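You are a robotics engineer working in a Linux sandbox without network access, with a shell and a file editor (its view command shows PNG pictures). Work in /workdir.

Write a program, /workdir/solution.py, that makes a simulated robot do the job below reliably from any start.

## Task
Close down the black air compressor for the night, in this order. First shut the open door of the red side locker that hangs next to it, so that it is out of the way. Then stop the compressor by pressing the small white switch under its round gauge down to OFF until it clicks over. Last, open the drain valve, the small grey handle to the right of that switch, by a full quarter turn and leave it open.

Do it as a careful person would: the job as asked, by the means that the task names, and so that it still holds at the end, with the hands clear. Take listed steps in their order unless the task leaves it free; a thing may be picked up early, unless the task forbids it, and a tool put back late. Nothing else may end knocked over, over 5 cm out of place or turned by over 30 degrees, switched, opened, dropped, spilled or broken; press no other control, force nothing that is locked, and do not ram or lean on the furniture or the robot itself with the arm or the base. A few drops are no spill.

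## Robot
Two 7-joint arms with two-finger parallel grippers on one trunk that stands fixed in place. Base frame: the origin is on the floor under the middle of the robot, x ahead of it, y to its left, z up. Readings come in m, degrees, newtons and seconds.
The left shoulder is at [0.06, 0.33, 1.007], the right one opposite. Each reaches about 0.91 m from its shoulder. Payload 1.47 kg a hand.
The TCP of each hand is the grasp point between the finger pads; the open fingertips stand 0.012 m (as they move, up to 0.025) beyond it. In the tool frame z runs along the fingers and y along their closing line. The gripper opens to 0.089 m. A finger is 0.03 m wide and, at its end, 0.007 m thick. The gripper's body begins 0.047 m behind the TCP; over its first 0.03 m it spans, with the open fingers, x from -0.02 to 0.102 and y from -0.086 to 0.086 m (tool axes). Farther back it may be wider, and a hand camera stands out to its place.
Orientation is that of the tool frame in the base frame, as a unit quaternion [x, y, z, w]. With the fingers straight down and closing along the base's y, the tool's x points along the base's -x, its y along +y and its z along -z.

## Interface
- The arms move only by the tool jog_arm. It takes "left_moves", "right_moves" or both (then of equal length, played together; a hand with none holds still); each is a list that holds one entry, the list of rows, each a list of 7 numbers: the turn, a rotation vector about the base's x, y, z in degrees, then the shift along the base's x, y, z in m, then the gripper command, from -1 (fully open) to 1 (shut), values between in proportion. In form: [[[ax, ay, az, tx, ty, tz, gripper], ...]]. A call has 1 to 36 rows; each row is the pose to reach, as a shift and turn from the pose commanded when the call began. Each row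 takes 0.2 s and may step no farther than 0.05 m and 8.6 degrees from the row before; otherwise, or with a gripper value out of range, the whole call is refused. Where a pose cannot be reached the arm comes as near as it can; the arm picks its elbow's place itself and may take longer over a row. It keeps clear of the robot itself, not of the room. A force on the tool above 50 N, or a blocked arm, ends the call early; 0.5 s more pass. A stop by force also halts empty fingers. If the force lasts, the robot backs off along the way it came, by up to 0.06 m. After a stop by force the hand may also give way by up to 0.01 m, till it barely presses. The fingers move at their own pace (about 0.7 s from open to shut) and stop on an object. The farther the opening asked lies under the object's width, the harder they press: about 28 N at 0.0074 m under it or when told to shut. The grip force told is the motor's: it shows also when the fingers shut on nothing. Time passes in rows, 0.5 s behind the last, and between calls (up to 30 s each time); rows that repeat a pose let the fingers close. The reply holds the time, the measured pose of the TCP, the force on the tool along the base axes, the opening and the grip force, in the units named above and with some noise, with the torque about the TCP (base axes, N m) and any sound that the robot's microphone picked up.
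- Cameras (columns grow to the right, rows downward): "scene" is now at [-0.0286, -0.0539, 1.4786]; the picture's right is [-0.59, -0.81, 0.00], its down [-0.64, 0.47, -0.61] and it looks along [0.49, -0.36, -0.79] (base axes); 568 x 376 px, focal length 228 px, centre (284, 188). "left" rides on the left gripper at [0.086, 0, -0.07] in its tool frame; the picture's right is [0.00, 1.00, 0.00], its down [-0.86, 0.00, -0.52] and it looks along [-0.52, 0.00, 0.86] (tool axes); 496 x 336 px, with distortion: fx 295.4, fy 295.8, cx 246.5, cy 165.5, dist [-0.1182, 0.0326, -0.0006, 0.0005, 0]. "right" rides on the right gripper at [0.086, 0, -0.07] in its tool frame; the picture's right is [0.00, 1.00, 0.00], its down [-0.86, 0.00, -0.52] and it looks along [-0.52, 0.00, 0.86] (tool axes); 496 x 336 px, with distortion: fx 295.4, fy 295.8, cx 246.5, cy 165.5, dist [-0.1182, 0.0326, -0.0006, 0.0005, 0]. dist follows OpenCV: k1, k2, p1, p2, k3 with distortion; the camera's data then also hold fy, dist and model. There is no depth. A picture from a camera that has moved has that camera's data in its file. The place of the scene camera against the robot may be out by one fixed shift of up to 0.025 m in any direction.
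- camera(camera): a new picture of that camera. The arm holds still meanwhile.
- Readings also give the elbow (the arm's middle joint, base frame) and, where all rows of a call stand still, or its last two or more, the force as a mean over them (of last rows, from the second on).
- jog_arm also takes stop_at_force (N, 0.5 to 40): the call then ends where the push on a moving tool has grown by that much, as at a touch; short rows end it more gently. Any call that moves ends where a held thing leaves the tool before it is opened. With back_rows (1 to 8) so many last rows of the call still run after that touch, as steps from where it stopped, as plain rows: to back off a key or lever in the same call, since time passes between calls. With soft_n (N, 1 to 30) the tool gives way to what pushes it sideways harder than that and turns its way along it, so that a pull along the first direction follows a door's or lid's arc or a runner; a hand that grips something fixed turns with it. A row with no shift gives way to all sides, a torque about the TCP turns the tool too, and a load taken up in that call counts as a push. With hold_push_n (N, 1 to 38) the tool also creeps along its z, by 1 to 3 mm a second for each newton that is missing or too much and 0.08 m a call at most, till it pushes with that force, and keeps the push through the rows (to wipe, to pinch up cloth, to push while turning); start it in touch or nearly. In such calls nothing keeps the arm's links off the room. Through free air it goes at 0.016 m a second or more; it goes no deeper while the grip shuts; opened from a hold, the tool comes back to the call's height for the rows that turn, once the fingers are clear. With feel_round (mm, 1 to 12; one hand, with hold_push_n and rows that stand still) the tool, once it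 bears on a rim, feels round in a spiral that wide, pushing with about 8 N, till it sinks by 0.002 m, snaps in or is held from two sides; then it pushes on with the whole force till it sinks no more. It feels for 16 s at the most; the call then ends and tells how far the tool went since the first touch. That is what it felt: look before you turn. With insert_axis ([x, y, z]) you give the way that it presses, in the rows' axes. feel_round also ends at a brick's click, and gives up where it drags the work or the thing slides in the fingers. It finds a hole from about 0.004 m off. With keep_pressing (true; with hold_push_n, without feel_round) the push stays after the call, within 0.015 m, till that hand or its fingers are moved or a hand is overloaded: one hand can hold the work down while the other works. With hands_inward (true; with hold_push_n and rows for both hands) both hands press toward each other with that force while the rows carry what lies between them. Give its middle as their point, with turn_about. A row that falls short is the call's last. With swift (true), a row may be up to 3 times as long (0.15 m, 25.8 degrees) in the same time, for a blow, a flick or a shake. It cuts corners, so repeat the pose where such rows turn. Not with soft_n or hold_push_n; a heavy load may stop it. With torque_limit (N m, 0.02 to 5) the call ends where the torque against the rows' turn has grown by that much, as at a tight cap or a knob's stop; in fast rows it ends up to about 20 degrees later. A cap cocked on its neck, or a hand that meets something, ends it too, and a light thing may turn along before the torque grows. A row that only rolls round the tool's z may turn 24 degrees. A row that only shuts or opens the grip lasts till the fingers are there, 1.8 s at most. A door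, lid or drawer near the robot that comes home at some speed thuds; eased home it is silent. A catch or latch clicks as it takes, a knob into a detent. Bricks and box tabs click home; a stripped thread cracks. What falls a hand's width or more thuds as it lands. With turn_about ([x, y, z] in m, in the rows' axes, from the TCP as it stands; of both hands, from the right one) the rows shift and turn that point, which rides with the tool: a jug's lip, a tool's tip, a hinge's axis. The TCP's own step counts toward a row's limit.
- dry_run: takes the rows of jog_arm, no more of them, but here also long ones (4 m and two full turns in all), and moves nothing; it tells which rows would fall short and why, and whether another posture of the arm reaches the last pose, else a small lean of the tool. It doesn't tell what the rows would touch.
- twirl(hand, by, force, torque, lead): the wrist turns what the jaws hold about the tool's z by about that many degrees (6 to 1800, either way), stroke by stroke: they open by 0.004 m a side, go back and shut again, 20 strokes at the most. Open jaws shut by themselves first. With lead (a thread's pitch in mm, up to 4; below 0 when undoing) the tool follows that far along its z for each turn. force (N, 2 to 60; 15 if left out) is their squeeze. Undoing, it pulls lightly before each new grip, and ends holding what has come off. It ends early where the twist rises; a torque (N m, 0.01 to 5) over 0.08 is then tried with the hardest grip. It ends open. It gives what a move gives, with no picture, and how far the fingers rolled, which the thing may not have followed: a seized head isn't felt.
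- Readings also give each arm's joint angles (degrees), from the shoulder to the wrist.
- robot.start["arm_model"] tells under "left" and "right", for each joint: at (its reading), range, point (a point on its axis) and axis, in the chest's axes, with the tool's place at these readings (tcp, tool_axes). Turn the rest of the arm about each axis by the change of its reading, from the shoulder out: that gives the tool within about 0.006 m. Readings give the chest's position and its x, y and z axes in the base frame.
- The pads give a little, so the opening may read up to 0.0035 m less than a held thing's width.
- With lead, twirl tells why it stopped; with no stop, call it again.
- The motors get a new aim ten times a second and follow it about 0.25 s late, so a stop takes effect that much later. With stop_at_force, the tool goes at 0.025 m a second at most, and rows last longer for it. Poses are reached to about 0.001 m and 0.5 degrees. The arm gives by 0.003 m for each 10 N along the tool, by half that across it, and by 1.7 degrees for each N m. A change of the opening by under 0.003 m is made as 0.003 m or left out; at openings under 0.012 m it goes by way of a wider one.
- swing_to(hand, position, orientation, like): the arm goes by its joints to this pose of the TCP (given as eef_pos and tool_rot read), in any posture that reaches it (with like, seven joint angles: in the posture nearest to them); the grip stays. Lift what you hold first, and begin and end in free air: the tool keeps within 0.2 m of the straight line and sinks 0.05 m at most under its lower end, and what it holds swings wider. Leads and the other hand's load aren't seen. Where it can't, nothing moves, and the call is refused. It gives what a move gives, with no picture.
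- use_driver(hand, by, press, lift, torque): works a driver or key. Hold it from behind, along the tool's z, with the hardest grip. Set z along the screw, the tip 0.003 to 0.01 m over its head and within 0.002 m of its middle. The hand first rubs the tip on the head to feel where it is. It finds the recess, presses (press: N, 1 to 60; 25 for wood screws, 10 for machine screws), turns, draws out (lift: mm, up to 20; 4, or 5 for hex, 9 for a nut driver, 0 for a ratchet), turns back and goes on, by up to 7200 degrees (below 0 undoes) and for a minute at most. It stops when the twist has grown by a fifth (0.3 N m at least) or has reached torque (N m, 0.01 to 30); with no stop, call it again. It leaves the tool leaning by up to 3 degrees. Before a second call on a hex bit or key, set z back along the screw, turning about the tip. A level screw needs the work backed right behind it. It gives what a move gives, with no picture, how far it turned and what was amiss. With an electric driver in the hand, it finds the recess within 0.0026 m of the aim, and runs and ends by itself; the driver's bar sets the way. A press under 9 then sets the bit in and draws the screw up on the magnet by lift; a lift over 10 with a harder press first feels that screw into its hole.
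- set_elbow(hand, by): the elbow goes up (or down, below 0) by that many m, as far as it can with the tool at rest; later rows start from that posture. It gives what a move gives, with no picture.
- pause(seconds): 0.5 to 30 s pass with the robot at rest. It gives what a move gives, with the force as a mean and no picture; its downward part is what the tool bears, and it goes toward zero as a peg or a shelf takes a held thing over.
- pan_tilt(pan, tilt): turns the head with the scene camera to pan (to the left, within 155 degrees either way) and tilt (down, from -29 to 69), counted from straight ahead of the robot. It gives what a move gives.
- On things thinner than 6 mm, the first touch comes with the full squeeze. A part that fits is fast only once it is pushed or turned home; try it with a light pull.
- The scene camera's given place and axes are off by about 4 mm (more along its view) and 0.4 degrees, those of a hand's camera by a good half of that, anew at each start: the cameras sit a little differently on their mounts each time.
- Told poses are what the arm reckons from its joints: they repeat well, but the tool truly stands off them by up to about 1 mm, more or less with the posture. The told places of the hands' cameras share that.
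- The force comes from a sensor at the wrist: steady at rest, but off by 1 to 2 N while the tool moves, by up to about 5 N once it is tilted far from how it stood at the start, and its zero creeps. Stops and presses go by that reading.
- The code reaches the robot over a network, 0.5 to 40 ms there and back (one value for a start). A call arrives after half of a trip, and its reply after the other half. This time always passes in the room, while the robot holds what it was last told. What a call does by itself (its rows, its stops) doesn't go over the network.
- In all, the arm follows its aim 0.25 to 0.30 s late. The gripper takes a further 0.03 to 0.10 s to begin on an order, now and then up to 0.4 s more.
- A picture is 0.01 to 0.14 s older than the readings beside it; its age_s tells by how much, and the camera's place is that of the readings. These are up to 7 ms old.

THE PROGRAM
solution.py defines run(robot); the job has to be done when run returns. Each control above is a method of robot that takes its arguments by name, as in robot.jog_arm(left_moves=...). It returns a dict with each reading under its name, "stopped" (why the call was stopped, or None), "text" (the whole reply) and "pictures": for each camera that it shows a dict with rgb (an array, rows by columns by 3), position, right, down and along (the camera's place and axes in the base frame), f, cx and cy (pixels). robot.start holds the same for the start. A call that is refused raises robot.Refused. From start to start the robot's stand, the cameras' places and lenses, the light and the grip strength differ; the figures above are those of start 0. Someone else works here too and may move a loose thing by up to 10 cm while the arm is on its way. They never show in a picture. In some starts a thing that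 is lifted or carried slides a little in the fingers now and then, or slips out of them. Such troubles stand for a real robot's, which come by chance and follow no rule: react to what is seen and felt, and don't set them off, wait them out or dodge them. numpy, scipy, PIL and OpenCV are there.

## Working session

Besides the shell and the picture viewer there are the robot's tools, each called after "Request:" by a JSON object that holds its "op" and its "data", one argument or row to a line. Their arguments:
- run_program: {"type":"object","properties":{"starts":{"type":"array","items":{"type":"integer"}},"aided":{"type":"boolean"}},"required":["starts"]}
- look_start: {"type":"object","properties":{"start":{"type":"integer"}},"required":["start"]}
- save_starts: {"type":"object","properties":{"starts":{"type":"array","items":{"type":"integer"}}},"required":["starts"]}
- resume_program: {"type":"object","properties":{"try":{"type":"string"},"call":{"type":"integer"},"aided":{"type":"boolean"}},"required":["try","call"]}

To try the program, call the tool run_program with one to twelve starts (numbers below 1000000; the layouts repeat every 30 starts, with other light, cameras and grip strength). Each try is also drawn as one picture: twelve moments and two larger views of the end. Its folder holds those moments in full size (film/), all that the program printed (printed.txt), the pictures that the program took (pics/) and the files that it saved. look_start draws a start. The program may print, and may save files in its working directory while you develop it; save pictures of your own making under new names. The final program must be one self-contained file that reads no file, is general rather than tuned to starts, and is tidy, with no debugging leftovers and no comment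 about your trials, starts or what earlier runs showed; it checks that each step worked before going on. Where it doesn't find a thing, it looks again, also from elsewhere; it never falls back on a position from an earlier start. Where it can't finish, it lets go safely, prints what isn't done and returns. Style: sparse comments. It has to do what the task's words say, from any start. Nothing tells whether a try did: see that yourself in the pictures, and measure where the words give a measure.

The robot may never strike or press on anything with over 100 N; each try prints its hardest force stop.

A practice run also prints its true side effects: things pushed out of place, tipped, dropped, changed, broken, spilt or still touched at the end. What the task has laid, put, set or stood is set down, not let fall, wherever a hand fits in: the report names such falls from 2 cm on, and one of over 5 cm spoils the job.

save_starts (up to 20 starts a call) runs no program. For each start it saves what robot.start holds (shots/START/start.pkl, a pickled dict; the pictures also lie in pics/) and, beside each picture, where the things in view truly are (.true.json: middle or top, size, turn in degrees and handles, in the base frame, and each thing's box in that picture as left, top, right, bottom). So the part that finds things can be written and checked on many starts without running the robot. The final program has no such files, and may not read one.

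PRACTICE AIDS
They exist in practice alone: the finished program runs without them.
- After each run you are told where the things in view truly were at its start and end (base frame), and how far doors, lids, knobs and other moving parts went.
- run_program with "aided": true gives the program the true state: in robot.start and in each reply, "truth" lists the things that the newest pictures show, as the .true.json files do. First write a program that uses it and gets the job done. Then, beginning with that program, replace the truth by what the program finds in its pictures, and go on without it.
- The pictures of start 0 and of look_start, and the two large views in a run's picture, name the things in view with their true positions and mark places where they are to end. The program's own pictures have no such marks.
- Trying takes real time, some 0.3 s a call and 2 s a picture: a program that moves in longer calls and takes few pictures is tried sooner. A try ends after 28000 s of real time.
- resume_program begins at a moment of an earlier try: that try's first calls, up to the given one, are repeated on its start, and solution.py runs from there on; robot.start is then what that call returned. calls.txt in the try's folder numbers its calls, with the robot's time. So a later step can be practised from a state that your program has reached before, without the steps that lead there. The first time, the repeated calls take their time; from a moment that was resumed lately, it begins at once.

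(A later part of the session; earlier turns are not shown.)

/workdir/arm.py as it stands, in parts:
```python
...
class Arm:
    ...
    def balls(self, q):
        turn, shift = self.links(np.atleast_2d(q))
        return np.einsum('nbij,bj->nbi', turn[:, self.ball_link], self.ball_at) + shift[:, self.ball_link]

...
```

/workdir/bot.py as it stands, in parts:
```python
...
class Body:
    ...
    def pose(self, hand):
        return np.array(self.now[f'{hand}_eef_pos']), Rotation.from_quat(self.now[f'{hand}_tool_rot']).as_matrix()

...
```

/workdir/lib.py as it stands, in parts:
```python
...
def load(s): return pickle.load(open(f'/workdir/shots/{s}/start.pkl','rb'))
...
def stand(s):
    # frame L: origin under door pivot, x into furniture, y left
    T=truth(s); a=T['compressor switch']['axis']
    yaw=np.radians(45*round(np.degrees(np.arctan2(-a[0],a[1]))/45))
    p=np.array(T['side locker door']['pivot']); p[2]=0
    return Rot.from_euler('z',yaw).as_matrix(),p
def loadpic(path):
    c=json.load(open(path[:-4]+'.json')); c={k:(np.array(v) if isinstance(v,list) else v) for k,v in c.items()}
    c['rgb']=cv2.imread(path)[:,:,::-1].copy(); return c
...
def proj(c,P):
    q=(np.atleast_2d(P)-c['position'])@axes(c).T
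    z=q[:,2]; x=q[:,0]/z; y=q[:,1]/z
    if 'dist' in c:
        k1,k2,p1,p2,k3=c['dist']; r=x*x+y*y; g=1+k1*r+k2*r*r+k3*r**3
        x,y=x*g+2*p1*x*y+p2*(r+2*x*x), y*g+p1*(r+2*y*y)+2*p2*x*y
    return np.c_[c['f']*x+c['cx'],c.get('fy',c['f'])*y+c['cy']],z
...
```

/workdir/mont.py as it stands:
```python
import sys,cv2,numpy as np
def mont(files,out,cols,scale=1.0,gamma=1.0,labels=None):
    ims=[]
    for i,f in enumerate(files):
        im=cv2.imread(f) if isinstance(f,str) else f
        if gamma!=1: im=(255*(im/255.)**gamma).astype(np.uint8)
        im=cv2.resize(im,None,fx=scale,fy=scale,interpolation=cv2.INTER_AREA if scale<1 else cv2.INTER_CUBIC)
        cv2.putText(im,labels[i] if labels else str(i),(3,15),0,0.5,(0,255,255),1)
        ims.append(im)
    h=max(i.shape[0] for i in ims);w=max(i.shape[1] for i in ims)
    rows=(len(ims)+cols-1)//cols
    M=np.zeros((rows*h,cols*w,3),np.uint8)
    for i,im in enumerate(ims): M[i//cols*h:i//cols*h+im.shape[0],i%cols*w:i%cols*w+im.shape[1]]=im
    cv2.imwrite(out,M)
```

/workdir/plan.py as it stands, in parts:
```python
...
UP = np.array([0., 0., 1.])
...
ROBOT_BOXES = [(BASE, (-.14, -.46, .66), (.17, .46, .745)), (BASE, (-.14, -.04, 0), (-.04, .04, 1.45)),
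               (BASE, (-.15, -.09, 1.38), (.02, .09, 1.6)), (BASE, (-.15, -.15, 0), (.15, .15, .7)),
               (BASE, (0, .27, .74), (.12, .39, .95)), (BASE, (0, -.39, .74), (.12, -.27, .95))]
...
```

```bash
cd /workdir && cat > see.py <<'EOF'
import cv2
from plan import *

# The locker's frame has its origin under the door's hinge. Its parts: low corner, high corner, is it red.
CABINET = [((.015, -.005, .33), (.46, .305, 1.075), 1), ((.01, .305, .08), (.46, 1.03, 1.065), 1),
           ((.012, .31, 1.065), (.46, 1.03, 1.075), 0)]
DOOR = ((0, 0, .334), (.015, .3, 1.066))


def entry(origin, way, low, high):
    """How far rays go till they meet a box. Origin and way are given axis by axis."""
    near, far = 0, np.inf
    for o, w, a, b in zip(origin, way, low, high):
        a, b = (a - o) / w, (b - o) / w
        near, far = np.maximum(near, np.minimum(a, b)), np.minimum(far, np.maximum(a, b))
    return np.where(near < far, near, np.inf)


class View:
    def __init__(self, picture, balls, radius):
        self.rgb = np.asarray(picture['rgb'], np.float32)
        self.origin = np.array(picture['position'], float)
        self.axes = np.array([picture['right'], picture['down'], picture['along']], float)
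        self.focal = np.array([picture['f'], picture.get('fy', picture['f'])])
        self.centre = np.array([picture['cx'], picture['cy']])
        self.dist = np.array(picture.get('dist', np.zeros(5)), float)
        self.on_hand = 'dist' in picture
        outside = np.linalg.norm(balls - self.origin, axis=1) > radius + .005
        self.balls, self.radius = balls[outside] - self.origin, radius[outside]

    def rays(self, pixels):
        matrix = np.vstack([np.c_[np.diag(self.focal), self.centre], UP])
        flat = cv2.undistortPoints(np.asarray(pixels, float)[:, None], matrix, self.dist)[:, 0]
        way = np.c_[flat, np.ones(len(flat))] @ self.axes
        return way / np.linalg.norm(way, axis=1, keepdims=True)

    def unblocked(self, way):
        along = way @ self.balls.T
        free = ~((along > 0) & ((self.balls ** 2).sum(1) - along ** 2 < self.radius ** 2)).any(1)
        return free & np.isinf(entry(self.origin, way.T + 1e-9, *ROBOT_BOXES[0][1:]))

    def redness(self):
        r, g, b = cv2.GaussianBlur(self.rgb, (0, 0), .8).transpose(2, 0, 1)
        hue, strength = (g - b) / np.maximum(r - b, 1), (r - np.minimum(g, b)) / (r + 12)
        return np.clip((.33 - hue) / .12, 0, 1) * np.clip((strength - .3) / .12, 0, 1)

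    def red_samples(self, rng):
        """Rays past the robot, thickest along the borders of red, and how red each one is."""
        red = self.redness()
        spread = cv2.blur(cv2.medianBlur(red, 5), (13, 13))
        chance = np.where(np.abs(spread - .5) < .35, .12, .008)
        v, u = np.nonzero(rng.random(red.shape) < chance)
        way = self.rays(np.c_[u, v])
        free = self.unblocked(way)
        return way[free], red[v, u][free], .008 / chance[v, u][free]


def evolve(score, guess, spread, rng, rounds, brood=40, shrink=.85):
    """Climbs score, a function of many guesses at once, by ever smaller random steps."""
    guess, spread = np.array(guess, float), np.array(spread, float)
    for _ in range(rounds):
        trial = np.vstack([guess, guess + rng.normal(size=(brood, len(guess))) * spread])
        trial = trial[np.argsort(-score(trial))[:6]]
        trial = np.vstack([trial[0], trial[:3].mean(0), trial.mean(0)])
        marks = score(trial)
        guess, spread = trial[marks.argmax()], spread * shrink
    return guess, marks.max()


def shows_red(guess, origin, way):
    """Which rays meet red for each guess of x, y, yaw and the door's angle."""
    guess, way = guess.astype(np.float32), way.astype(np.float32).T + 1e-7
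    offset = (origin - np.c_[guess[:, :2], np.zeros(len(guess))]).astype(np.float32).T[..., None]

    def local(angle):
        c, s = np.cos(np.radians(angle))[:, None], np.sin(np.radians(angle))[:, None]
        return [(c * v[0] + s * v[1], c * v[1] - s * v[0], v[2]) for v in (offset, way)]

    rays = local(guess[:, 2])
    depth = [np.inf, entry(*local(guess[:, 2] + guess[:, 3]), *DOOR)]
    for low, high, red in CABINET:
        depth[red] = np.minimum(depth[red], entry(*rays, low, high))
    return depth[1] < depth[0]


def fit_locker(views, rng):
    samples = [view.red_samples(rng) for view in views]

    def overlap(guess, stride=1, by_area=False):
        both = either = 0
        for view, (way, red, area) in zip(views, samples):
            origin = view.origin + (0 if view.on_hand or guess.shape[1] == 4 else guess[:, 4:])
            red, weight = red[::stride], (area if by_area else np.ones(len(area)))[::stride]
            shown = shows_red(guess, origin, way[::stride])
            both, either = both + shown @ (red * weight), either + shown @ ((1 - red) * weight) + red @ weight
        return both / (either + 1) - .002 * ((guess[:, 4:] / .02) ** 2).sum(1)

    yaw = rng.uniform(-100, 100, 3000)
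    place = Rotation.from_euler('z', yaw, degrees=True).apply(rng.uniform([.35, -.7, 0], [1.1, .5, 0], (3000, 3)))
    seeds = np.c_[place[:, :2], yaw, rng.uniform(0, 100, 3000)]
    seeds = seeds[np.argsort(-overlap(seeds, 5, True))[:8]]
    rough = [evolve(lambda g: overlap(g, 5, True), seed, [.06, .06, 8, 15], rng, 12) for seed in seeds]
    guess = np.r_[max(rough, key=lambda r: r[1])[0], 0, 0, 0]
    guess, _ = evolve(overlap, guess, [.012, .012, 1.5, 3, .008, .008, .008], rng, 25, shrink=.9)
    return guess, overlap(guess[None], 1, True)[0]
EOF
cat > dev.py <<'EOF'
from see import *
import lib
def body_balls(arms,now):
    B=[];Rr=[]
    for h,a in arms.items():
        q=np.array(now[h+'_joint angles']);b=a.balls(q)[0];p,r=a.pose(q);w=now[h+'_gripper_width']/2
        f=np.array([[0,s*(w+dy),z] for s in(-1,1) for dy,z in((.004,.003),(.008,-.02),(.018,-.04))])
        n=len(b) if w<.005 else len(b)-2
        B+= [b[:n]];Rr+=[a.radius[:n]]
        if w>=.005: B+=[p[0]+f@r[0].T];Rr+=[np.full(6,.02)]
    return np.vstack(B),np.concatenate(Rr)
def start_views(s):
    st=lib.load(s);arms={h:Arm(h,st) for h in('left','right')}
    B,R=body_balls(arms,st)
    return [View(st['pictures'][c],B,R) for c in('scene','left','right')]
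EOF
cat > t8.py <<'EOF'
from dev import *
import time,sys
for s in range(int(sys.argv[1]),int(sys.argv[2])):
    V=start_views(s);t=time.time();g,q=fit_locker(V,np.random.default_rng(0))
    R,o=lib.stand(s);yaw=np.degrees(np.arctan2(R[1,0],R[0,0]))
    print(s,round(yaw),'err mm',((g[:2]-o[:2])@R[:2,:2]*1000).round(1),'yaw',round(g[2]-yaw,2),'door',g[3].round(1),'shift',(g[4:]*1000).round(),'iou',q.round(3),round(time.time()-t,1),flush=True)
EOF
export OMP_NUM_THREADS=1; (python3 t8.py 0 20 > /tmp/a.txt &  python3 t8.py 20 40 > /tmp/b.txt; wait); cat /tmp/a.txt /tmp/b.txt
```

```text
0 -45 err mm [-3.7  5.1] yaw 0.21 door 40.1 shift [  4. -15.   6.] iou 0.936 0.7
1 0 err mm [-7.8  3.6] yaw -0.96 door 38.8 shift [ 1. 11.  5.] iou 0.903 0.7
2 0 err mm [-0.2  0.8] yaw -0.98 door 39.7 shift [ 3. 11.  1.] iou 0.929 0.6
3 45 err mm [16.6 -4.6] yaw 3.44 door 41.2 shift [3. 8. 9.] iou 0.835 0.8
4 0 err mm [-4.   4.6] yaw -0.3 door 39.6 shift [  0. -17.  11.] iou 0.925 0.6
5 0 err mm [-11.9   0.6] yaw 1.66 door 36.4 shift [ 6. -4.  6.] iou 0.914 0.5
6 45 err mm [ 9.7 -4.1] yaw 2.16 door 41.0 shift [ 6.  0. -7.] iou 0.861 0.7
7 0 err mm [-2.3  8.3] yaw 3.19 door 38.0 shift [-4. -3.  3.] iou 0.899 0.6
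8 0 err mm [-8.2 -0.2] yaw -0.4 door 39.0 shift [  2. -19.   4.] iou 0.903 0.6
9 -45 err mm [-2.3  8.9] yaw -0.33 door 41.9 shift [ -6. -19.  -0.] iou 0.923 0.6
10 0 err mm [-5.7  2. ] yaw -0.16 door 39.5 shift [  0. -23.  -0.] iou 0.91 0.7
11 0 err mm [-8.   6.5] yaw -0.73 door 39.3 shift [-7. -2. -5.] iou 0.91 0.6
12 -45 err mm [-7.6 -1.9] yaw 1.31 door 36.9 shift [-0.  3. 16.] iou 0.919 0.6
13 0 err mm [-5.7 -1.3] yaw -0.62 door 39.5 shift [-3. -9. -5.] iou 0.932 0.6
14 0 err mm [-2.7 -3.5] yaw -1.06 door 40.5 shift [9. 9. 4.] iou 0.913 0.6
15 45 err mm [7.7 0.4] yaw 0.74 door 42.1 shift [-6. -3. -5.] iou 0.863 0.7
16 0 err mm [-8.4  2.6] yaw -0.63 door 38.6 shift [-6.  6. -2.] iou 0.938 0.6
17 0 err mm [-5.1  1.2] yaw -0.46 door 40.5 shift [-5. 11. -2.] iou 0.91 0.6
18 -45 err mm [-2.   5.7] yaw 1.07 door 39.2 shift [ -3. -18.   5.] iou 0.923 0.6
19 0 err mm [-8.  -2.6] yaw -0.84 door 39.3 shift [11. 12. 13.] iou 0.93 0.5
20 0 err mm [-6.3  9.1] yaw -0.56 door 41.2 shift [-4. -8. -3.] iou 0.902 0.7
21 0 err mm [-12.1  -0.9] yaw -0.69 door 38.6 shift [0. 2. 0.] iou 0.925 0.7
22 0 err mm [-5.3  0. ] yaw -0.48 door 38.8 shift [ 4.  2. -4.] iou 0.91 0.7
23 0 err mm [-5.5  0.3] yaw -0.72 door 39.5 shift [-6. 12. -5.] iou 0.905 0.7
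24 0 err mm [-4.9  0.5] yaw -0.3 door 39.6 shift [  0. -18.  -4.] iou 0.925 0.6
25 0 err mm [-12.1   0.4] yaw -0.49 door 39.2 shift [-12.  -9. -13.] iou 0.915 0.6
26 0 err mm [-1.9  3.8] yaw -0.12 door 40.4 shift [20.  7.  5.] iou 0.931 0.5
27 0 err mm [-8.   2.5] yaw -0.37 door 39.9 shift [-2. -3. -5.] iou 0.931 0.6
28 0 err mm [-0.7  2.3] yaw -0.27 door 39.9 shift [-6. 17.  2.] iou 0.909 0.6
29 0 err mm [-1.8 -0.5] yaw -0.14 door 39.8 shift [ 7. 11.  6.] iou 0.939 0.5
30 -45 err mm [-5.1  3.7] yaw -0.36 door 39.9 shift [ 6. -4. -2.] iou 0.916 0.6
31 0 err mm [-5.8  2.1] yaw -0.31 door 39.4 shift [ -7.  13. -10.] iou 0.904 0.6
32 0 err mm [-4.8  0.3] yaw -0.4 door 39.3 shift [-6. -1. -5.] iou 0.935 0.6
33 45 err mm [ 8.  -7.9] yaw 1.4 door 41.7 shift [-4.  1.  8.] iou 0.862 0.7
34 0 err mm [-5.1 -0.3] yaw -0.33 door 39.3 shift [12. -7.  5.] iou 0.907 0.6
35 0 err mm [-3.7  2.5] yaw -0.58 door 39.4 shift [ 5. 12. -6.] iou 0.918 0.6
36 45 err mm [ 6.  -0.7] yaw 2.0 door 41.1 shift [15.  6.  4.] iou 0.885 0.7
37 0 err mm [-6.6 -2.6] yaw -0.17 door 38.7 shift [15. 12. -3.] iou 0.927 0.6
38 0 err mm [-3.7 -2.7] yaw -0.72 door 40.1 shift [15. -9.  2.] iou 0.905 0.6
39 -45 err mm [-3.7  3.3] yaw 1.41 door 37.6 shift [13. -1. -5.] iou 0.93 0.6/workdir/see.py:14: RuntimeWarning: divide by zero encountered in divide
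  a, b = (a - o) / w, (b - o) / w
/workdir/see.py:14: RuntimeWarning: divide by zero encountered in divide
  a, b = (a - o) / w, (b - o) / w
```

```bash
cd /workdir && cat > t9.py <<'EOF'
from dev import *
from mont import mont
import sys
ims=[];lab=[]
for s in map(int,sys.argv[1:]):
    V=start_views(s);g,q=fit_locker(V,np.random.default_rng(0))
    R,o=lib.stand(s);g[:4]=[*o[:2],np.degrees(np.arctan2(R[1,0],R[0,0])),40]
    for v in V:
        red=v.redness();H,W=red.shape;vv,uu=np.mgrid[:H,:W];way=v.rays(np.c_[uu.ravel(),vv.ravel()])
        sh=shows_red(g[None],v.origin+(0 if v.on_hand else g[None,4:]),way)[0].reshape(H,W);fr=v.unblocked(way).reshape(H,W)
        im=v.rgb[:,:,::-1]*.7
        im[:,:,0]+=200*red*(~sh);im[:,:,1]+=200*(1-red)*sh
        im[~fr]=v.rgb[:,:,::-1][~fr]*.3
        ims.append(np.clip(im,0,255).astype(np.uint8));lab.append(str(s))
mont(ims,'/tmp/m0.png',3,1,1,lab)
EOF
python3 t9.py 5 7 0 3 2>/dev/null
```

```text
(no output)
```

View /tmp/m0.png

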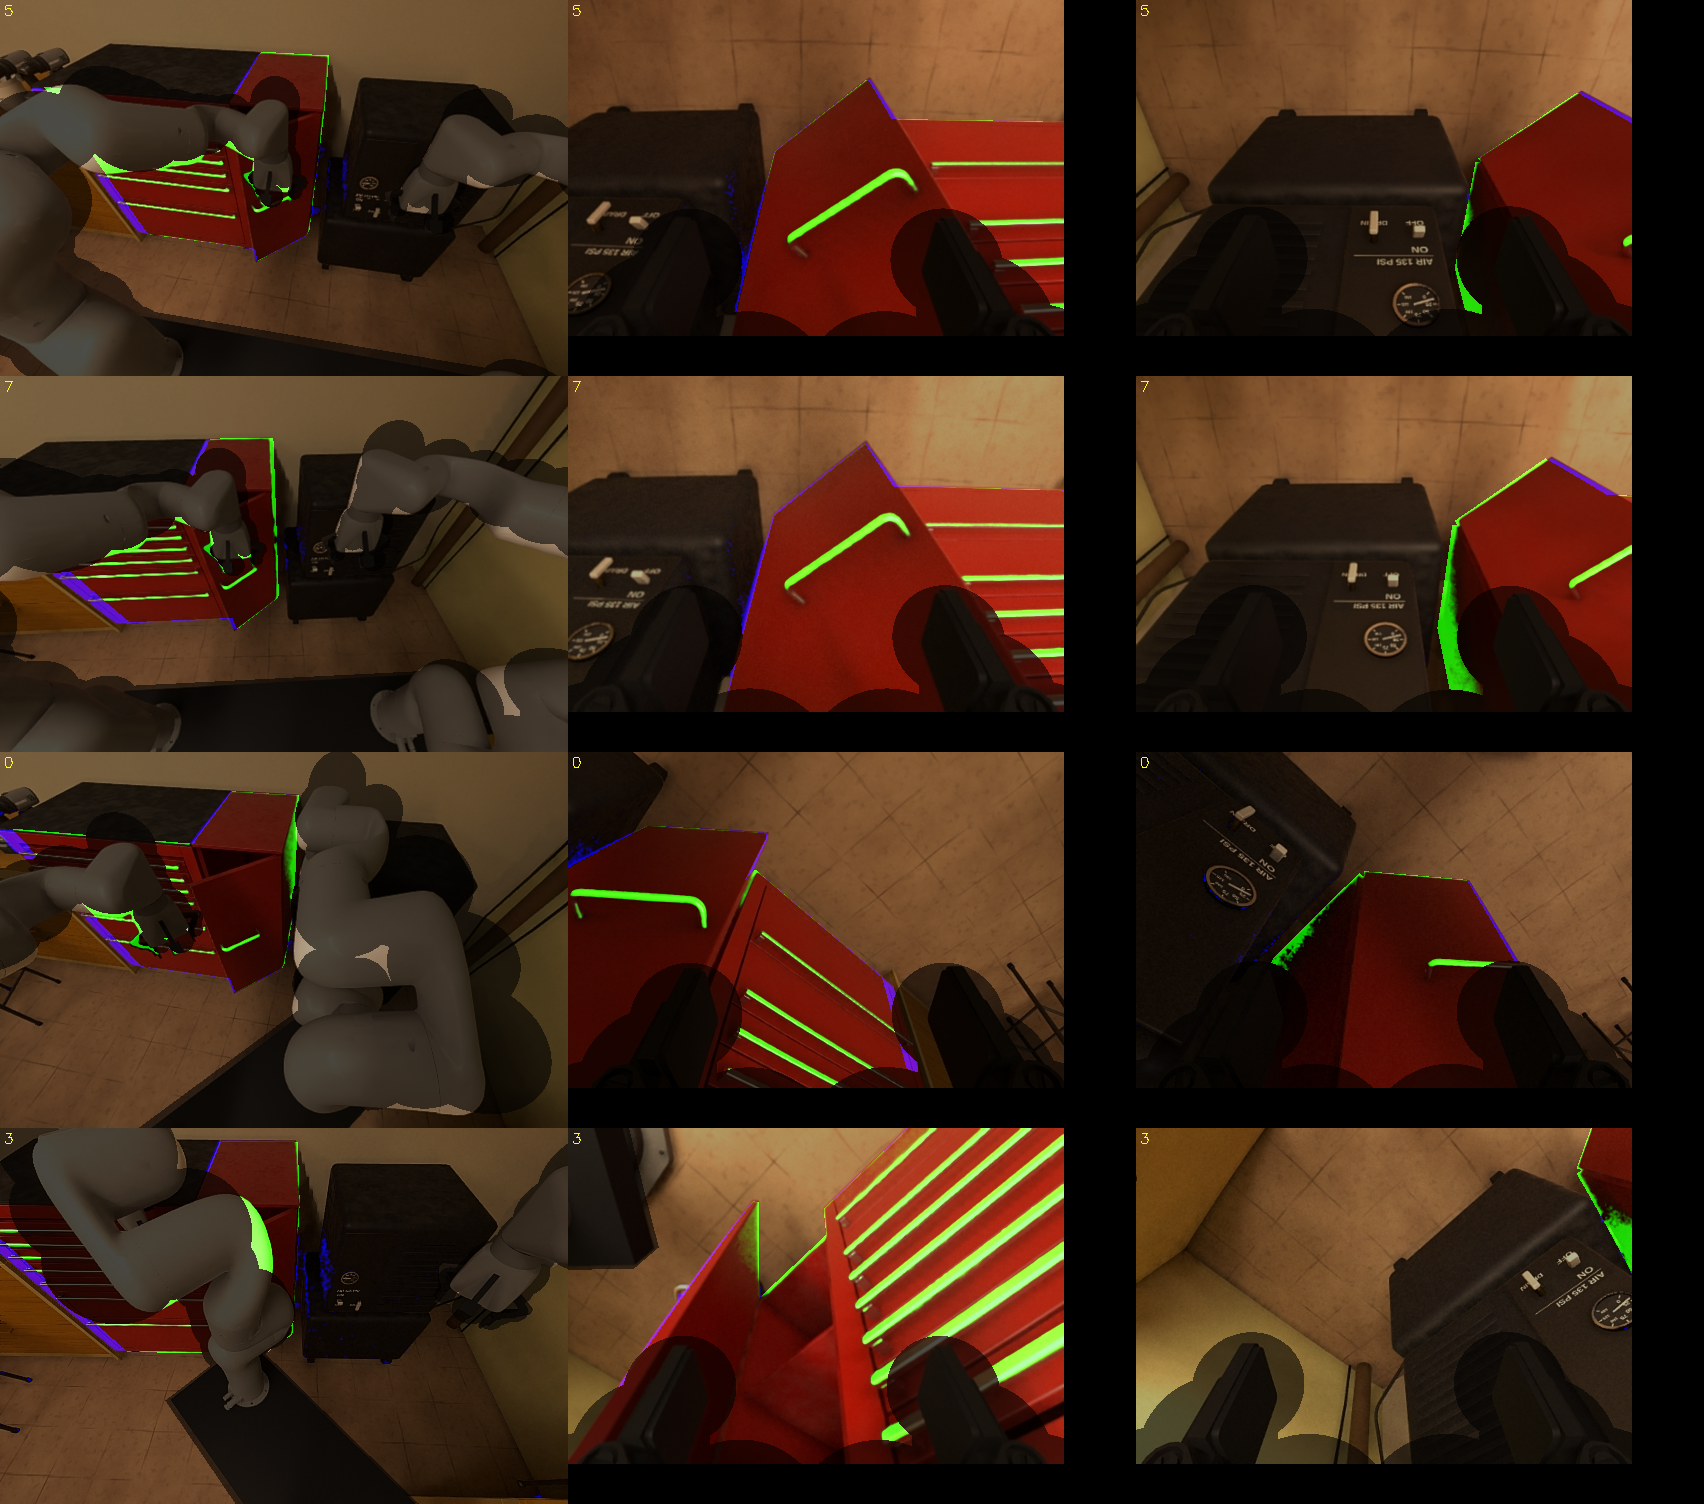

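```bash
cd /workdir && cat > t10.py <<'EOF'
from dev import *
import see,warnings;warnings.simplefilter('ignore')
rng=np.random.default_rng(0)
D=[]
for s in (0,9,12,18,3,6,15,33,1,4,7,2,5,8,20,22):
    V=start_views(s);R,o=lib.stand(s)
    D.append([V,[v.red_samples(rng) for v in V],np.array([*o[:2],np.degrees(np.arctan2(R[1,0],R[0,0])),40,0,0,0])])
P=dict(dx0=0,dx1=.015,dy0=0,dy1=.3,dz0=.334,dz1=1.066,lx0=.015,lx1=.46,ly0=-.005,ly1=.31,lz0=.33,lz1=1.075,cx0=.01,cy1=1.09,cz0=.08,mz0=1.065,mz1=1.075,my0=.315)
def setm(P):
    p=type('P',(),P)
    see.DOOR=((p.dx0,p.dy0,p.dz0),(p.dx1,p.dy1,p.dz1))
    see.CABINET=[((p.lx0,p.ly0,p.lz0),(p.lx1,p.my0,p.lz1),1),((p.cx0,p.my0,p.cz0),(p.lx1,p.cy1,p.mz0),1),((p.cx0+.002,p.my0,p.mz0),(p.lx1,p.cy1,p.mz1),0)]
def cost(d,g=None):
    V,S,g0=d
    if g is None:g=g0[None]
    c=0
    for v,(w,r,a) in zip(V,S):
        sh=see.shows_red(g,v.origin+(0 if v.on_hand else g[:,4:]),w);c=c+sh@(1-2*r)
    return c
for it in range(4):
    setm(P)
    for d in D:
        d[2],_=evolve(lambda g:-cost(d,g),d[2],[0,0,0,0,.008,.008,.008],rng,12)
    for k in P:
        vals=P[k]+np.array([-.008,-.004,-.002,-.001,0,.001,.002,.004,.008]);cs=[]
        for x in vals:
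            setm({**P,k:x});cs.append(sum(cost(d)[0] for d in D)+abs(x-P[k])*1000)
        P[k]=round(float(vals[np.argmin(cs)]),4)
    print(min(cs),P)
EOF
python3 t10.py
```

```text
-21877.845703125 {'dx0': -0.002, 'dx1': 0.014, 'dy0': -0.004, 'dy1': 0.304, 'dz0': 0.342, 'dz1': 1.066, 'lx0': 0.023, 'lx1': 0.46, 'ly0': -0.003, 'ly1': 0.31, 'lz0': 0.329, 'lz1': 1.075, 'cx0': 0.01, 'cy1': 1.091, 'cz0': 0.084, 'mz0': 1.065, 'mz1': 1.075, 'my0': 0.313}
-21957.916015625 {'dx0': -0.002, 'dx1': 0.015, 'dy0': -0.004, 'dy1': 0.304, 'dz0': 0.342, 'dz1': 1.066, 'lx0': 0.023, 'lx1': 0.46, 'ly0': -0.001, 'ly1': 0.31, 'lz0': 0.329, 'lz1': 1.075, 'cx0': 0.01, 'cy1': 1.092, 'cz0': 0.086, 'mz0': 1.065, 'mz1': 1.075, 'my0': 0.313}
-21997.736328125 {'dx0': -0.002, 'dx1': 0.015, 'dy0': -0.004, 'dy1': 0.304, 'dz0': 0.342, 'dz1': 1.066, 'lx0': 0.023, 'lx1': 0.46, 'ly0': 0.0, 'ly1': 0.31, 'lz0': 0.329, 'lz1': 1.075, 'cx0': 0.01, 'cy1': 1.092, 'cz0': 0.086, 'mz0': 1.064, 'mz1': 1.075, 'my0': 0.313}
-22013.21484375 {'dx0': -0.002, 'dx1': 0.015, 'dy0': -0.004, 'dy1': 0.304, 'dz0': 0.344, 'dz1': 1.066, 'lx0': 0.023, 'lx1': 0.46, 'ly0': 0.0, 'ly1': 0.31, 'lz0': 0.329, 'lz1': 1.075, 'cx0': 0.01, 'cy1': 1.092, 'cz0': 0.086, 'mz0': 1.064, 'mz1': 1.075, 'my0': 0.313}
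```

```bash
cd /workdir && python3 - <<'EOF'
s=open('see.py').read()
a=s.index('CABINET =');b=s.index('def entry')
s=s[:a]+'''CABINET = [((.02, -.002, .33), (.46, .313, 1.075), 1), ((.01, .313, .085), (.46, 1.09, 1.064), 1),
           ((.012, .313, 1.064), (.46, 1.09, 1.075), 0)]
DOOR = ((-.002, -.004, .34), (.015, .304, 1.066))


'''+s[b:]
a=s.index('def evolve');b=s.index('def shows_red')
s=s[:a]+'''def evolve(score, guess, spread, rng, rounds, brood=60):
    """Climbs score, a function of many guesses at once, by random steps that learn from the best ones."""
    guess, scatter = np.array(guess, float), np.eye(len(guess))
    for _ in range(rounds):
        steps = rng.multivariate_normal(np.zeros(len(guess)), scatter, brood)
        best = steps[np.argsort(-score(guess + steps * spread))[:brood // 6]]
        guess, scatter = guess + best.mean(0) * spread, .55 * scatter + .45 * best.T @ best / len(best)
    return guess, score(guess[None])[0]


'''+s[b:]
s=s.replace("rng, 25, shrink=.9)","rng, 30)").replace("""        a, b = (a - o) / w, (b - o) / w
""","""        with np.errstate(all='ignore'):
            a, b = (a - o) / w, (b - o) / w
""").replace(" + 1e-9","").replace(" + 1e-7","")
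open('see.py','w').write(s)
EOF
export OMP_NUM_THREADS=1; (python3 t8.py 0 20 > /tmp/a.txt &  python3 t8.py 20 40 > /tmp/b.txt; wait); cat /tmp/a.txt /tmp/b.txt
```

```text
0 -45 err mm [-0.5  1.4] yaw 0.37 door 39.8 shift [  7. -16.   6.] iou 0.946 0.8
1 0 err mm [-0.4  3. ] yaw -0.29 door 39.2 shift [ 1. 18.  4.] iou 0.911 0.8
2 0 err mm [2.3 1.9] yaw -0.51 door 40.0 shift [-1. 14.  3.] iou 0.943 0.7
3 45 err mm [ 5.5 -3.7] yaw 0.84 door 40.2 shift [-0.  3.  7.] iou 0.844 1.0
4 0 err mm [-1.2  2.3] yaw -0.01 door 39.3 shift [  4. -15.  11.] iou 0.931 0.8
5 0 err mm [-4.1  1.4] yaw -0.22 door 39.5 shift [ 8. -5.  8.] iou 0.931 0.7
6 45 err mm [ 1.4 -5.2] yaw 0.92 door 39.3 shift [-10. -18.   3.] iou 0.868 0.9
7 0 err mm [-5.8 -0.8] yaw -0.18 door 39.4 shift [  8. -18.   1.] iou 0.912 0.6
8 0 err mm [-4.  -2.3] yaw 0.18 door 39.1 shift [  5. -20.   5.] iou 0.91 0.7
9 -45 err mm [-1.   0.6] yaw -0.15 door 41.0 shift [ -7. -24.  -1.] iou 0.928 0.7
10 0 err mm [-3.2 -0.4] yaw -0.03 door 39.1 shift [  5. -21.  -0.] iou 0.919 0.8
11 0 err mm [-2.1  5.4] yaw -0.16 door 40.1 shift [-15.  -2.   1.] iou 0.914 0.6
12 -45 err mm [ 3.1 -2.6] yaw 0.08 door 39.8 shift [16. -6. 15.] iou 0.924 0.7
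13 0 err mm [-3.9 -3.2] yaw -0.3 door 39.1 shift [  0. -10.  -6.] iou 0.943 0.7
14 0 err mm [-0.6 -4.6] yaw -0.69 door 40.7 shift [16.  8.  1.] iou 0.923 0.7
15 45 err mm [ 1.2 -1.2] yaw 0.18 door 40.1 shift [-5. -4. -3.] iou 0.865 0.8
16 0 err mm [-3.3  3.9] yaw -0.05 door 39.3 shift [-4.  9. -1.] iou 0.949 0.7
17 0 err mm [0.1 2.4] yaw 0.12 door 40.3 shift [-7. 13.  1.] iou 0.922 0.6
18 -45 err mm [0.6 1.3] yaw 0.36 door 39.6 shift [  1. -18.   1.] iou 0.927 0.7
19 0 err mm [-3.2 -3.4] yaw -0.31 door 39.2 shift [16. 12.  9.] iou 0.935 0.6
20 0 err mm [-6.3  3.9] yaw -0.45 door 40.0 shift [ -3. -12.  -5.] iou 0.914 0.7
21 0 err mm [-6.5 -0.9] yaw -0.05 door 38.9 shift [ 4.  3. -0.] iou 0.935 0.8
22 0 err mm [0.  0.3] yaw -0.05 door 39.6 shift [ 6.  3. -7.] iou 0.918 0.7
23 0 err mm [-1.1 -2. ] yaw -0.31 door 39.2 shift [-3. 10. -5.] iou 0.919 0.8
24 0 err mm [0.3 0.9] yaw 0.29 door 40.2 shift [  2. -11.  -5.] iou 0.935 0.7
25 0 err mm [-7.4 -0.4] yaw 0.02 door 39.5 shift [ -8.  -7. -14.] iou 0.926 0.7
26 0 err mm [-0.4  0.4] yaw 0.17 door 40.1 shift [22.  5.  4.] iou 0.943 0.7
27 0 err mm [-2.7  1.9] yaw 0.12 door 40.2 shift [-3.  2. -3.] iou 0.938 0.8
28 0 err mm [ 1.2 -1.3] yaw -0.12 door 39.6 shift [ 3. 15. -3.] iou 0.92 0.7
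29 0 err mm [ 1.  -1.4] yaw 0.15 door 40.0 shift [ 9. 12.  1.] iou 0.944 0.7
30 -45 err mm [-0.4  0.7] yaw 0.14 door 39.6 shift [ 8.  2. -1.] iou 0.929 0.8
31 0 err mm [-1.8 -0.6] yaw 0.01 door 39.3 shift [  0.  11. -11.] iou 0.918 0.8
32 0 err mm [-3.8 -2. ] yaw -0.2 door 38.8 shift [ 4. -2. -9.] iou 0.95 0.7
33 45 err mm [ 0.1 -8.5] yaw 0.7 door 39.5 shift [-9. -5.  9.] iou 0.865 0.9
34 0 err mm [-1.7 -3. ] yaw 0.02 door 38.9 shift [12. -8.  6.] iou 0.917 0.7
35 0 err mm [-0.8 -0.1] yaw -0.22 door 39.0 shift [ 8. 12. -5.] iou 0.927 0.7
36 45 err mm [-1.7 -4. ] yaw 0.66 door 39.4 shift [  2. -12.   6.] iou 0.89 0.8
37 0 err mm [-2.8 -1.4] yaw 0.18 door 39.2 shift [14. 15. -1.] iou 0.939 0.7
38 0 err mm [-1.1 -5.1] yaw -0.31 door 39.6 shift [23. -7. -3.] iou 0.917 0.7
39 -45 err mm [2.9 2.4] yaw -0.0 door 39.7 shift [13. -6.  4.] iou 0.938 0.7
```

```bash
cd /workdir && ls runs/007_start1/pics/*.png runs/007_start3/pics/*.png runs/006_start1/pics/*.png | xargs -n1 basename | tr '\n' ' '; python3 -c "
from mont import mont
import glob
fs=[]
for r,h in (('007_start0','right'),('007_start1','right'),('007_start3','left')):
    f=sorted(glob.glob(f'runs/{r}/pics/*_{h}.png'))[1:]
    fs+=[f[0],f[1],f[4],f[-2]]
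mont(fs,'/tmp/m0.png',4,0.95,0.8,[f[5:15]+f[-14:] for f in fs])
"
```

```text
000_left.png 000_right.png 000_scene.png 005_left.png 006_scene.png 023_left.png 025_left.png 026_scene.png 029_right.png 030_scene.png 032_right.png 034_right.png 036_right.png 039_right.png 041_right.png 043_right.png 045_right.png 048_right.png 050_right.png 053_right.png 000_left.png 000_right.png 000_scene.png 011_scene.png 014_right.png 015_scene.png 017_right.png 019_right.png 021_right.png 042_right.png 044_right.png 047_right.png 076_right.png 080_right.png 082_right.png 000_left.png 000_right.png 000_scene.png 012_scene.png 015_scene.png 020_left.png 021_scene.png 023_left.png 025_left.png 027_left.png 048_left.png 050_left.png 053_left.png 082_left.png 086_left.png 088_left.png 
```

View /tmp/m0.png

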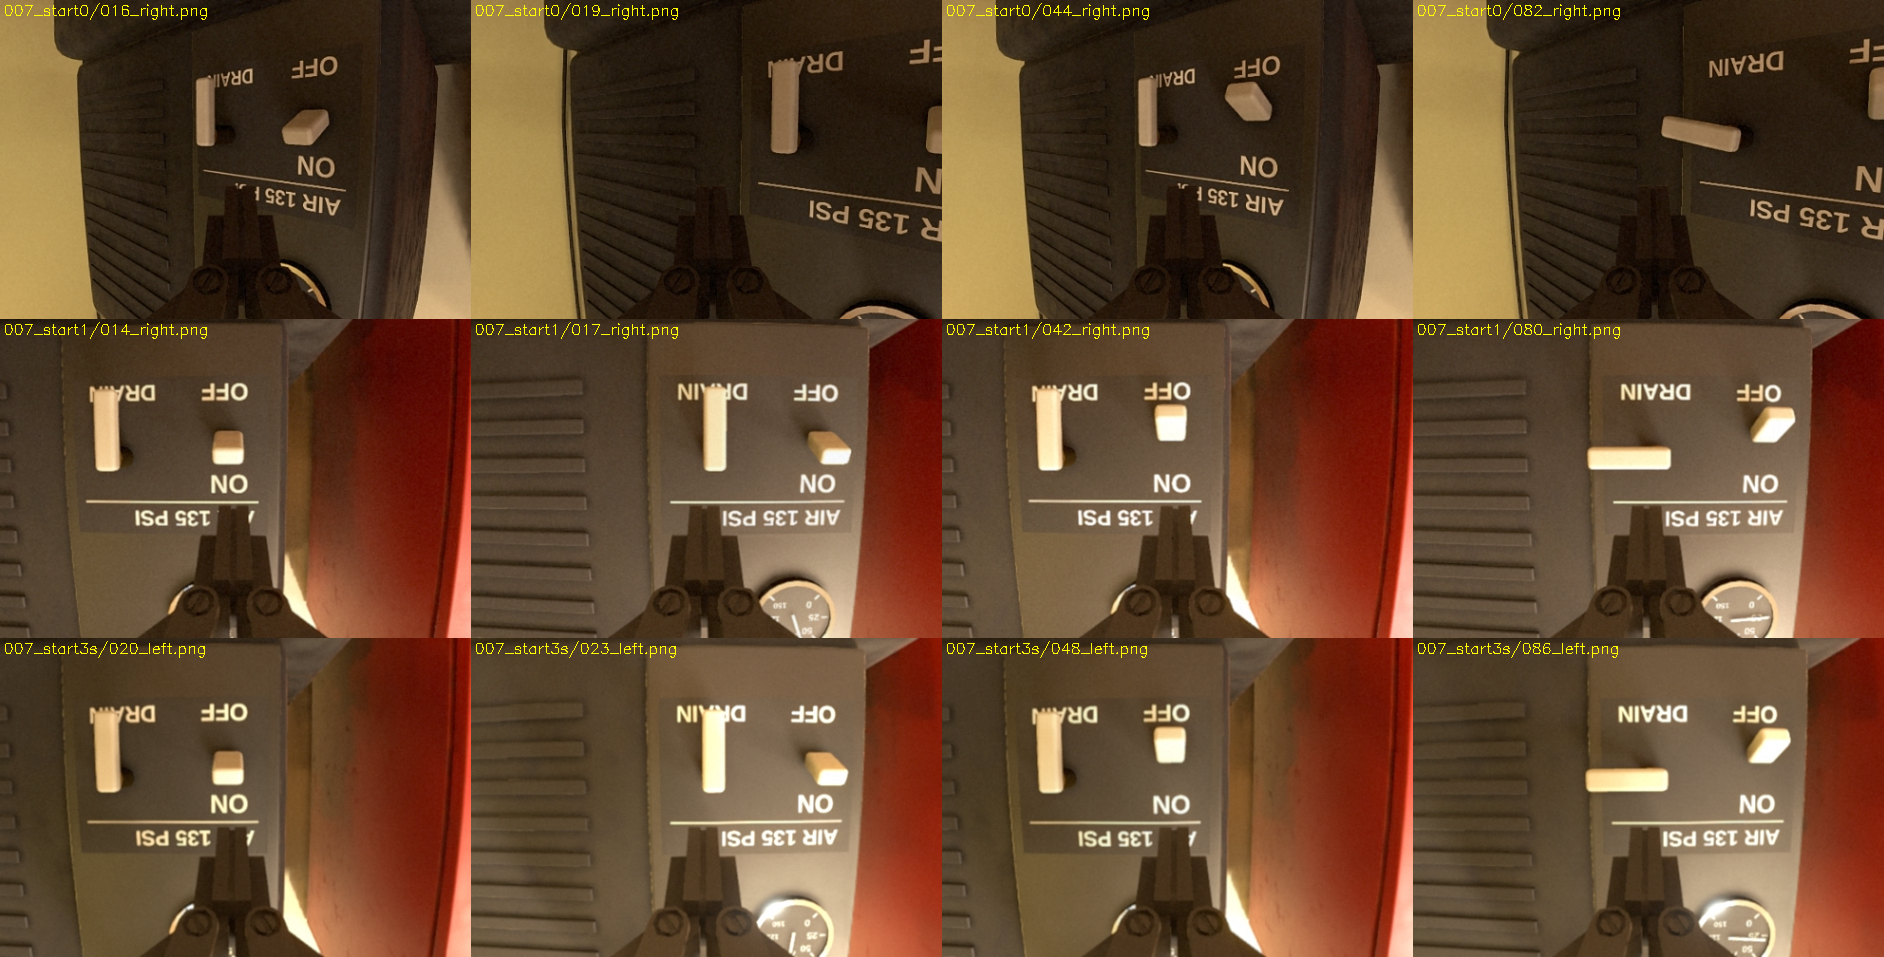

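```bash
cd /workdir && cat > t11.py <<'EOF'
from lib import *
from mont import mont
ims=[]
for s,f in ((1,'runs/007_start1/pics/080_right.png'),(3,'runs/007_start3/pics/086_left.png'),(1,'shots/1/pics/000_right.png'),(0,'shots/0/pics/000_right.png')):
    R,o=stand(s);c=loadpic(f)
    yy,zz=np.meshgrid(np.arange(.06,-.14,-.0005),np.arange(.2,-.07,-.0005))
    P=(np.c_[np.zeros(yy.size)+.0005,yy.ravel(),zz.ravel()]+[-.012,-.203,.645])@R.T+o
    uv,_=proj(c,P);im=cv2.remap(c['rgb'][:,:,::-1].copy(),uv[:,0].reshape(yy.shape).astype('f4'),uv[:,1].reshape(yy.shape).astype('f4'),cv2.INTER_CUBIC)
    for y in np.arange(.06,-.14,-.02):
        u=int((.06-y)/.0005);im[::6,u]=(0,255,0);cv2.putText(im,f'{y*100:.0f}',(u+2,535),0,.4,(0,255,255))
    for z in np.arange(.2,-.07,-.02):
        v=int((.2-z)/.0005);im[v,::6]=(0,255,0);cv2.putText(im,f'{z*100:.0f}',(2,v-2),0,.4,(0,255,255))
    ims.append(im)
mont(ims,'/tmp/m0.png',4,1.15,.8)
EOF
python3 t11.py
```

```text
(no output)
```

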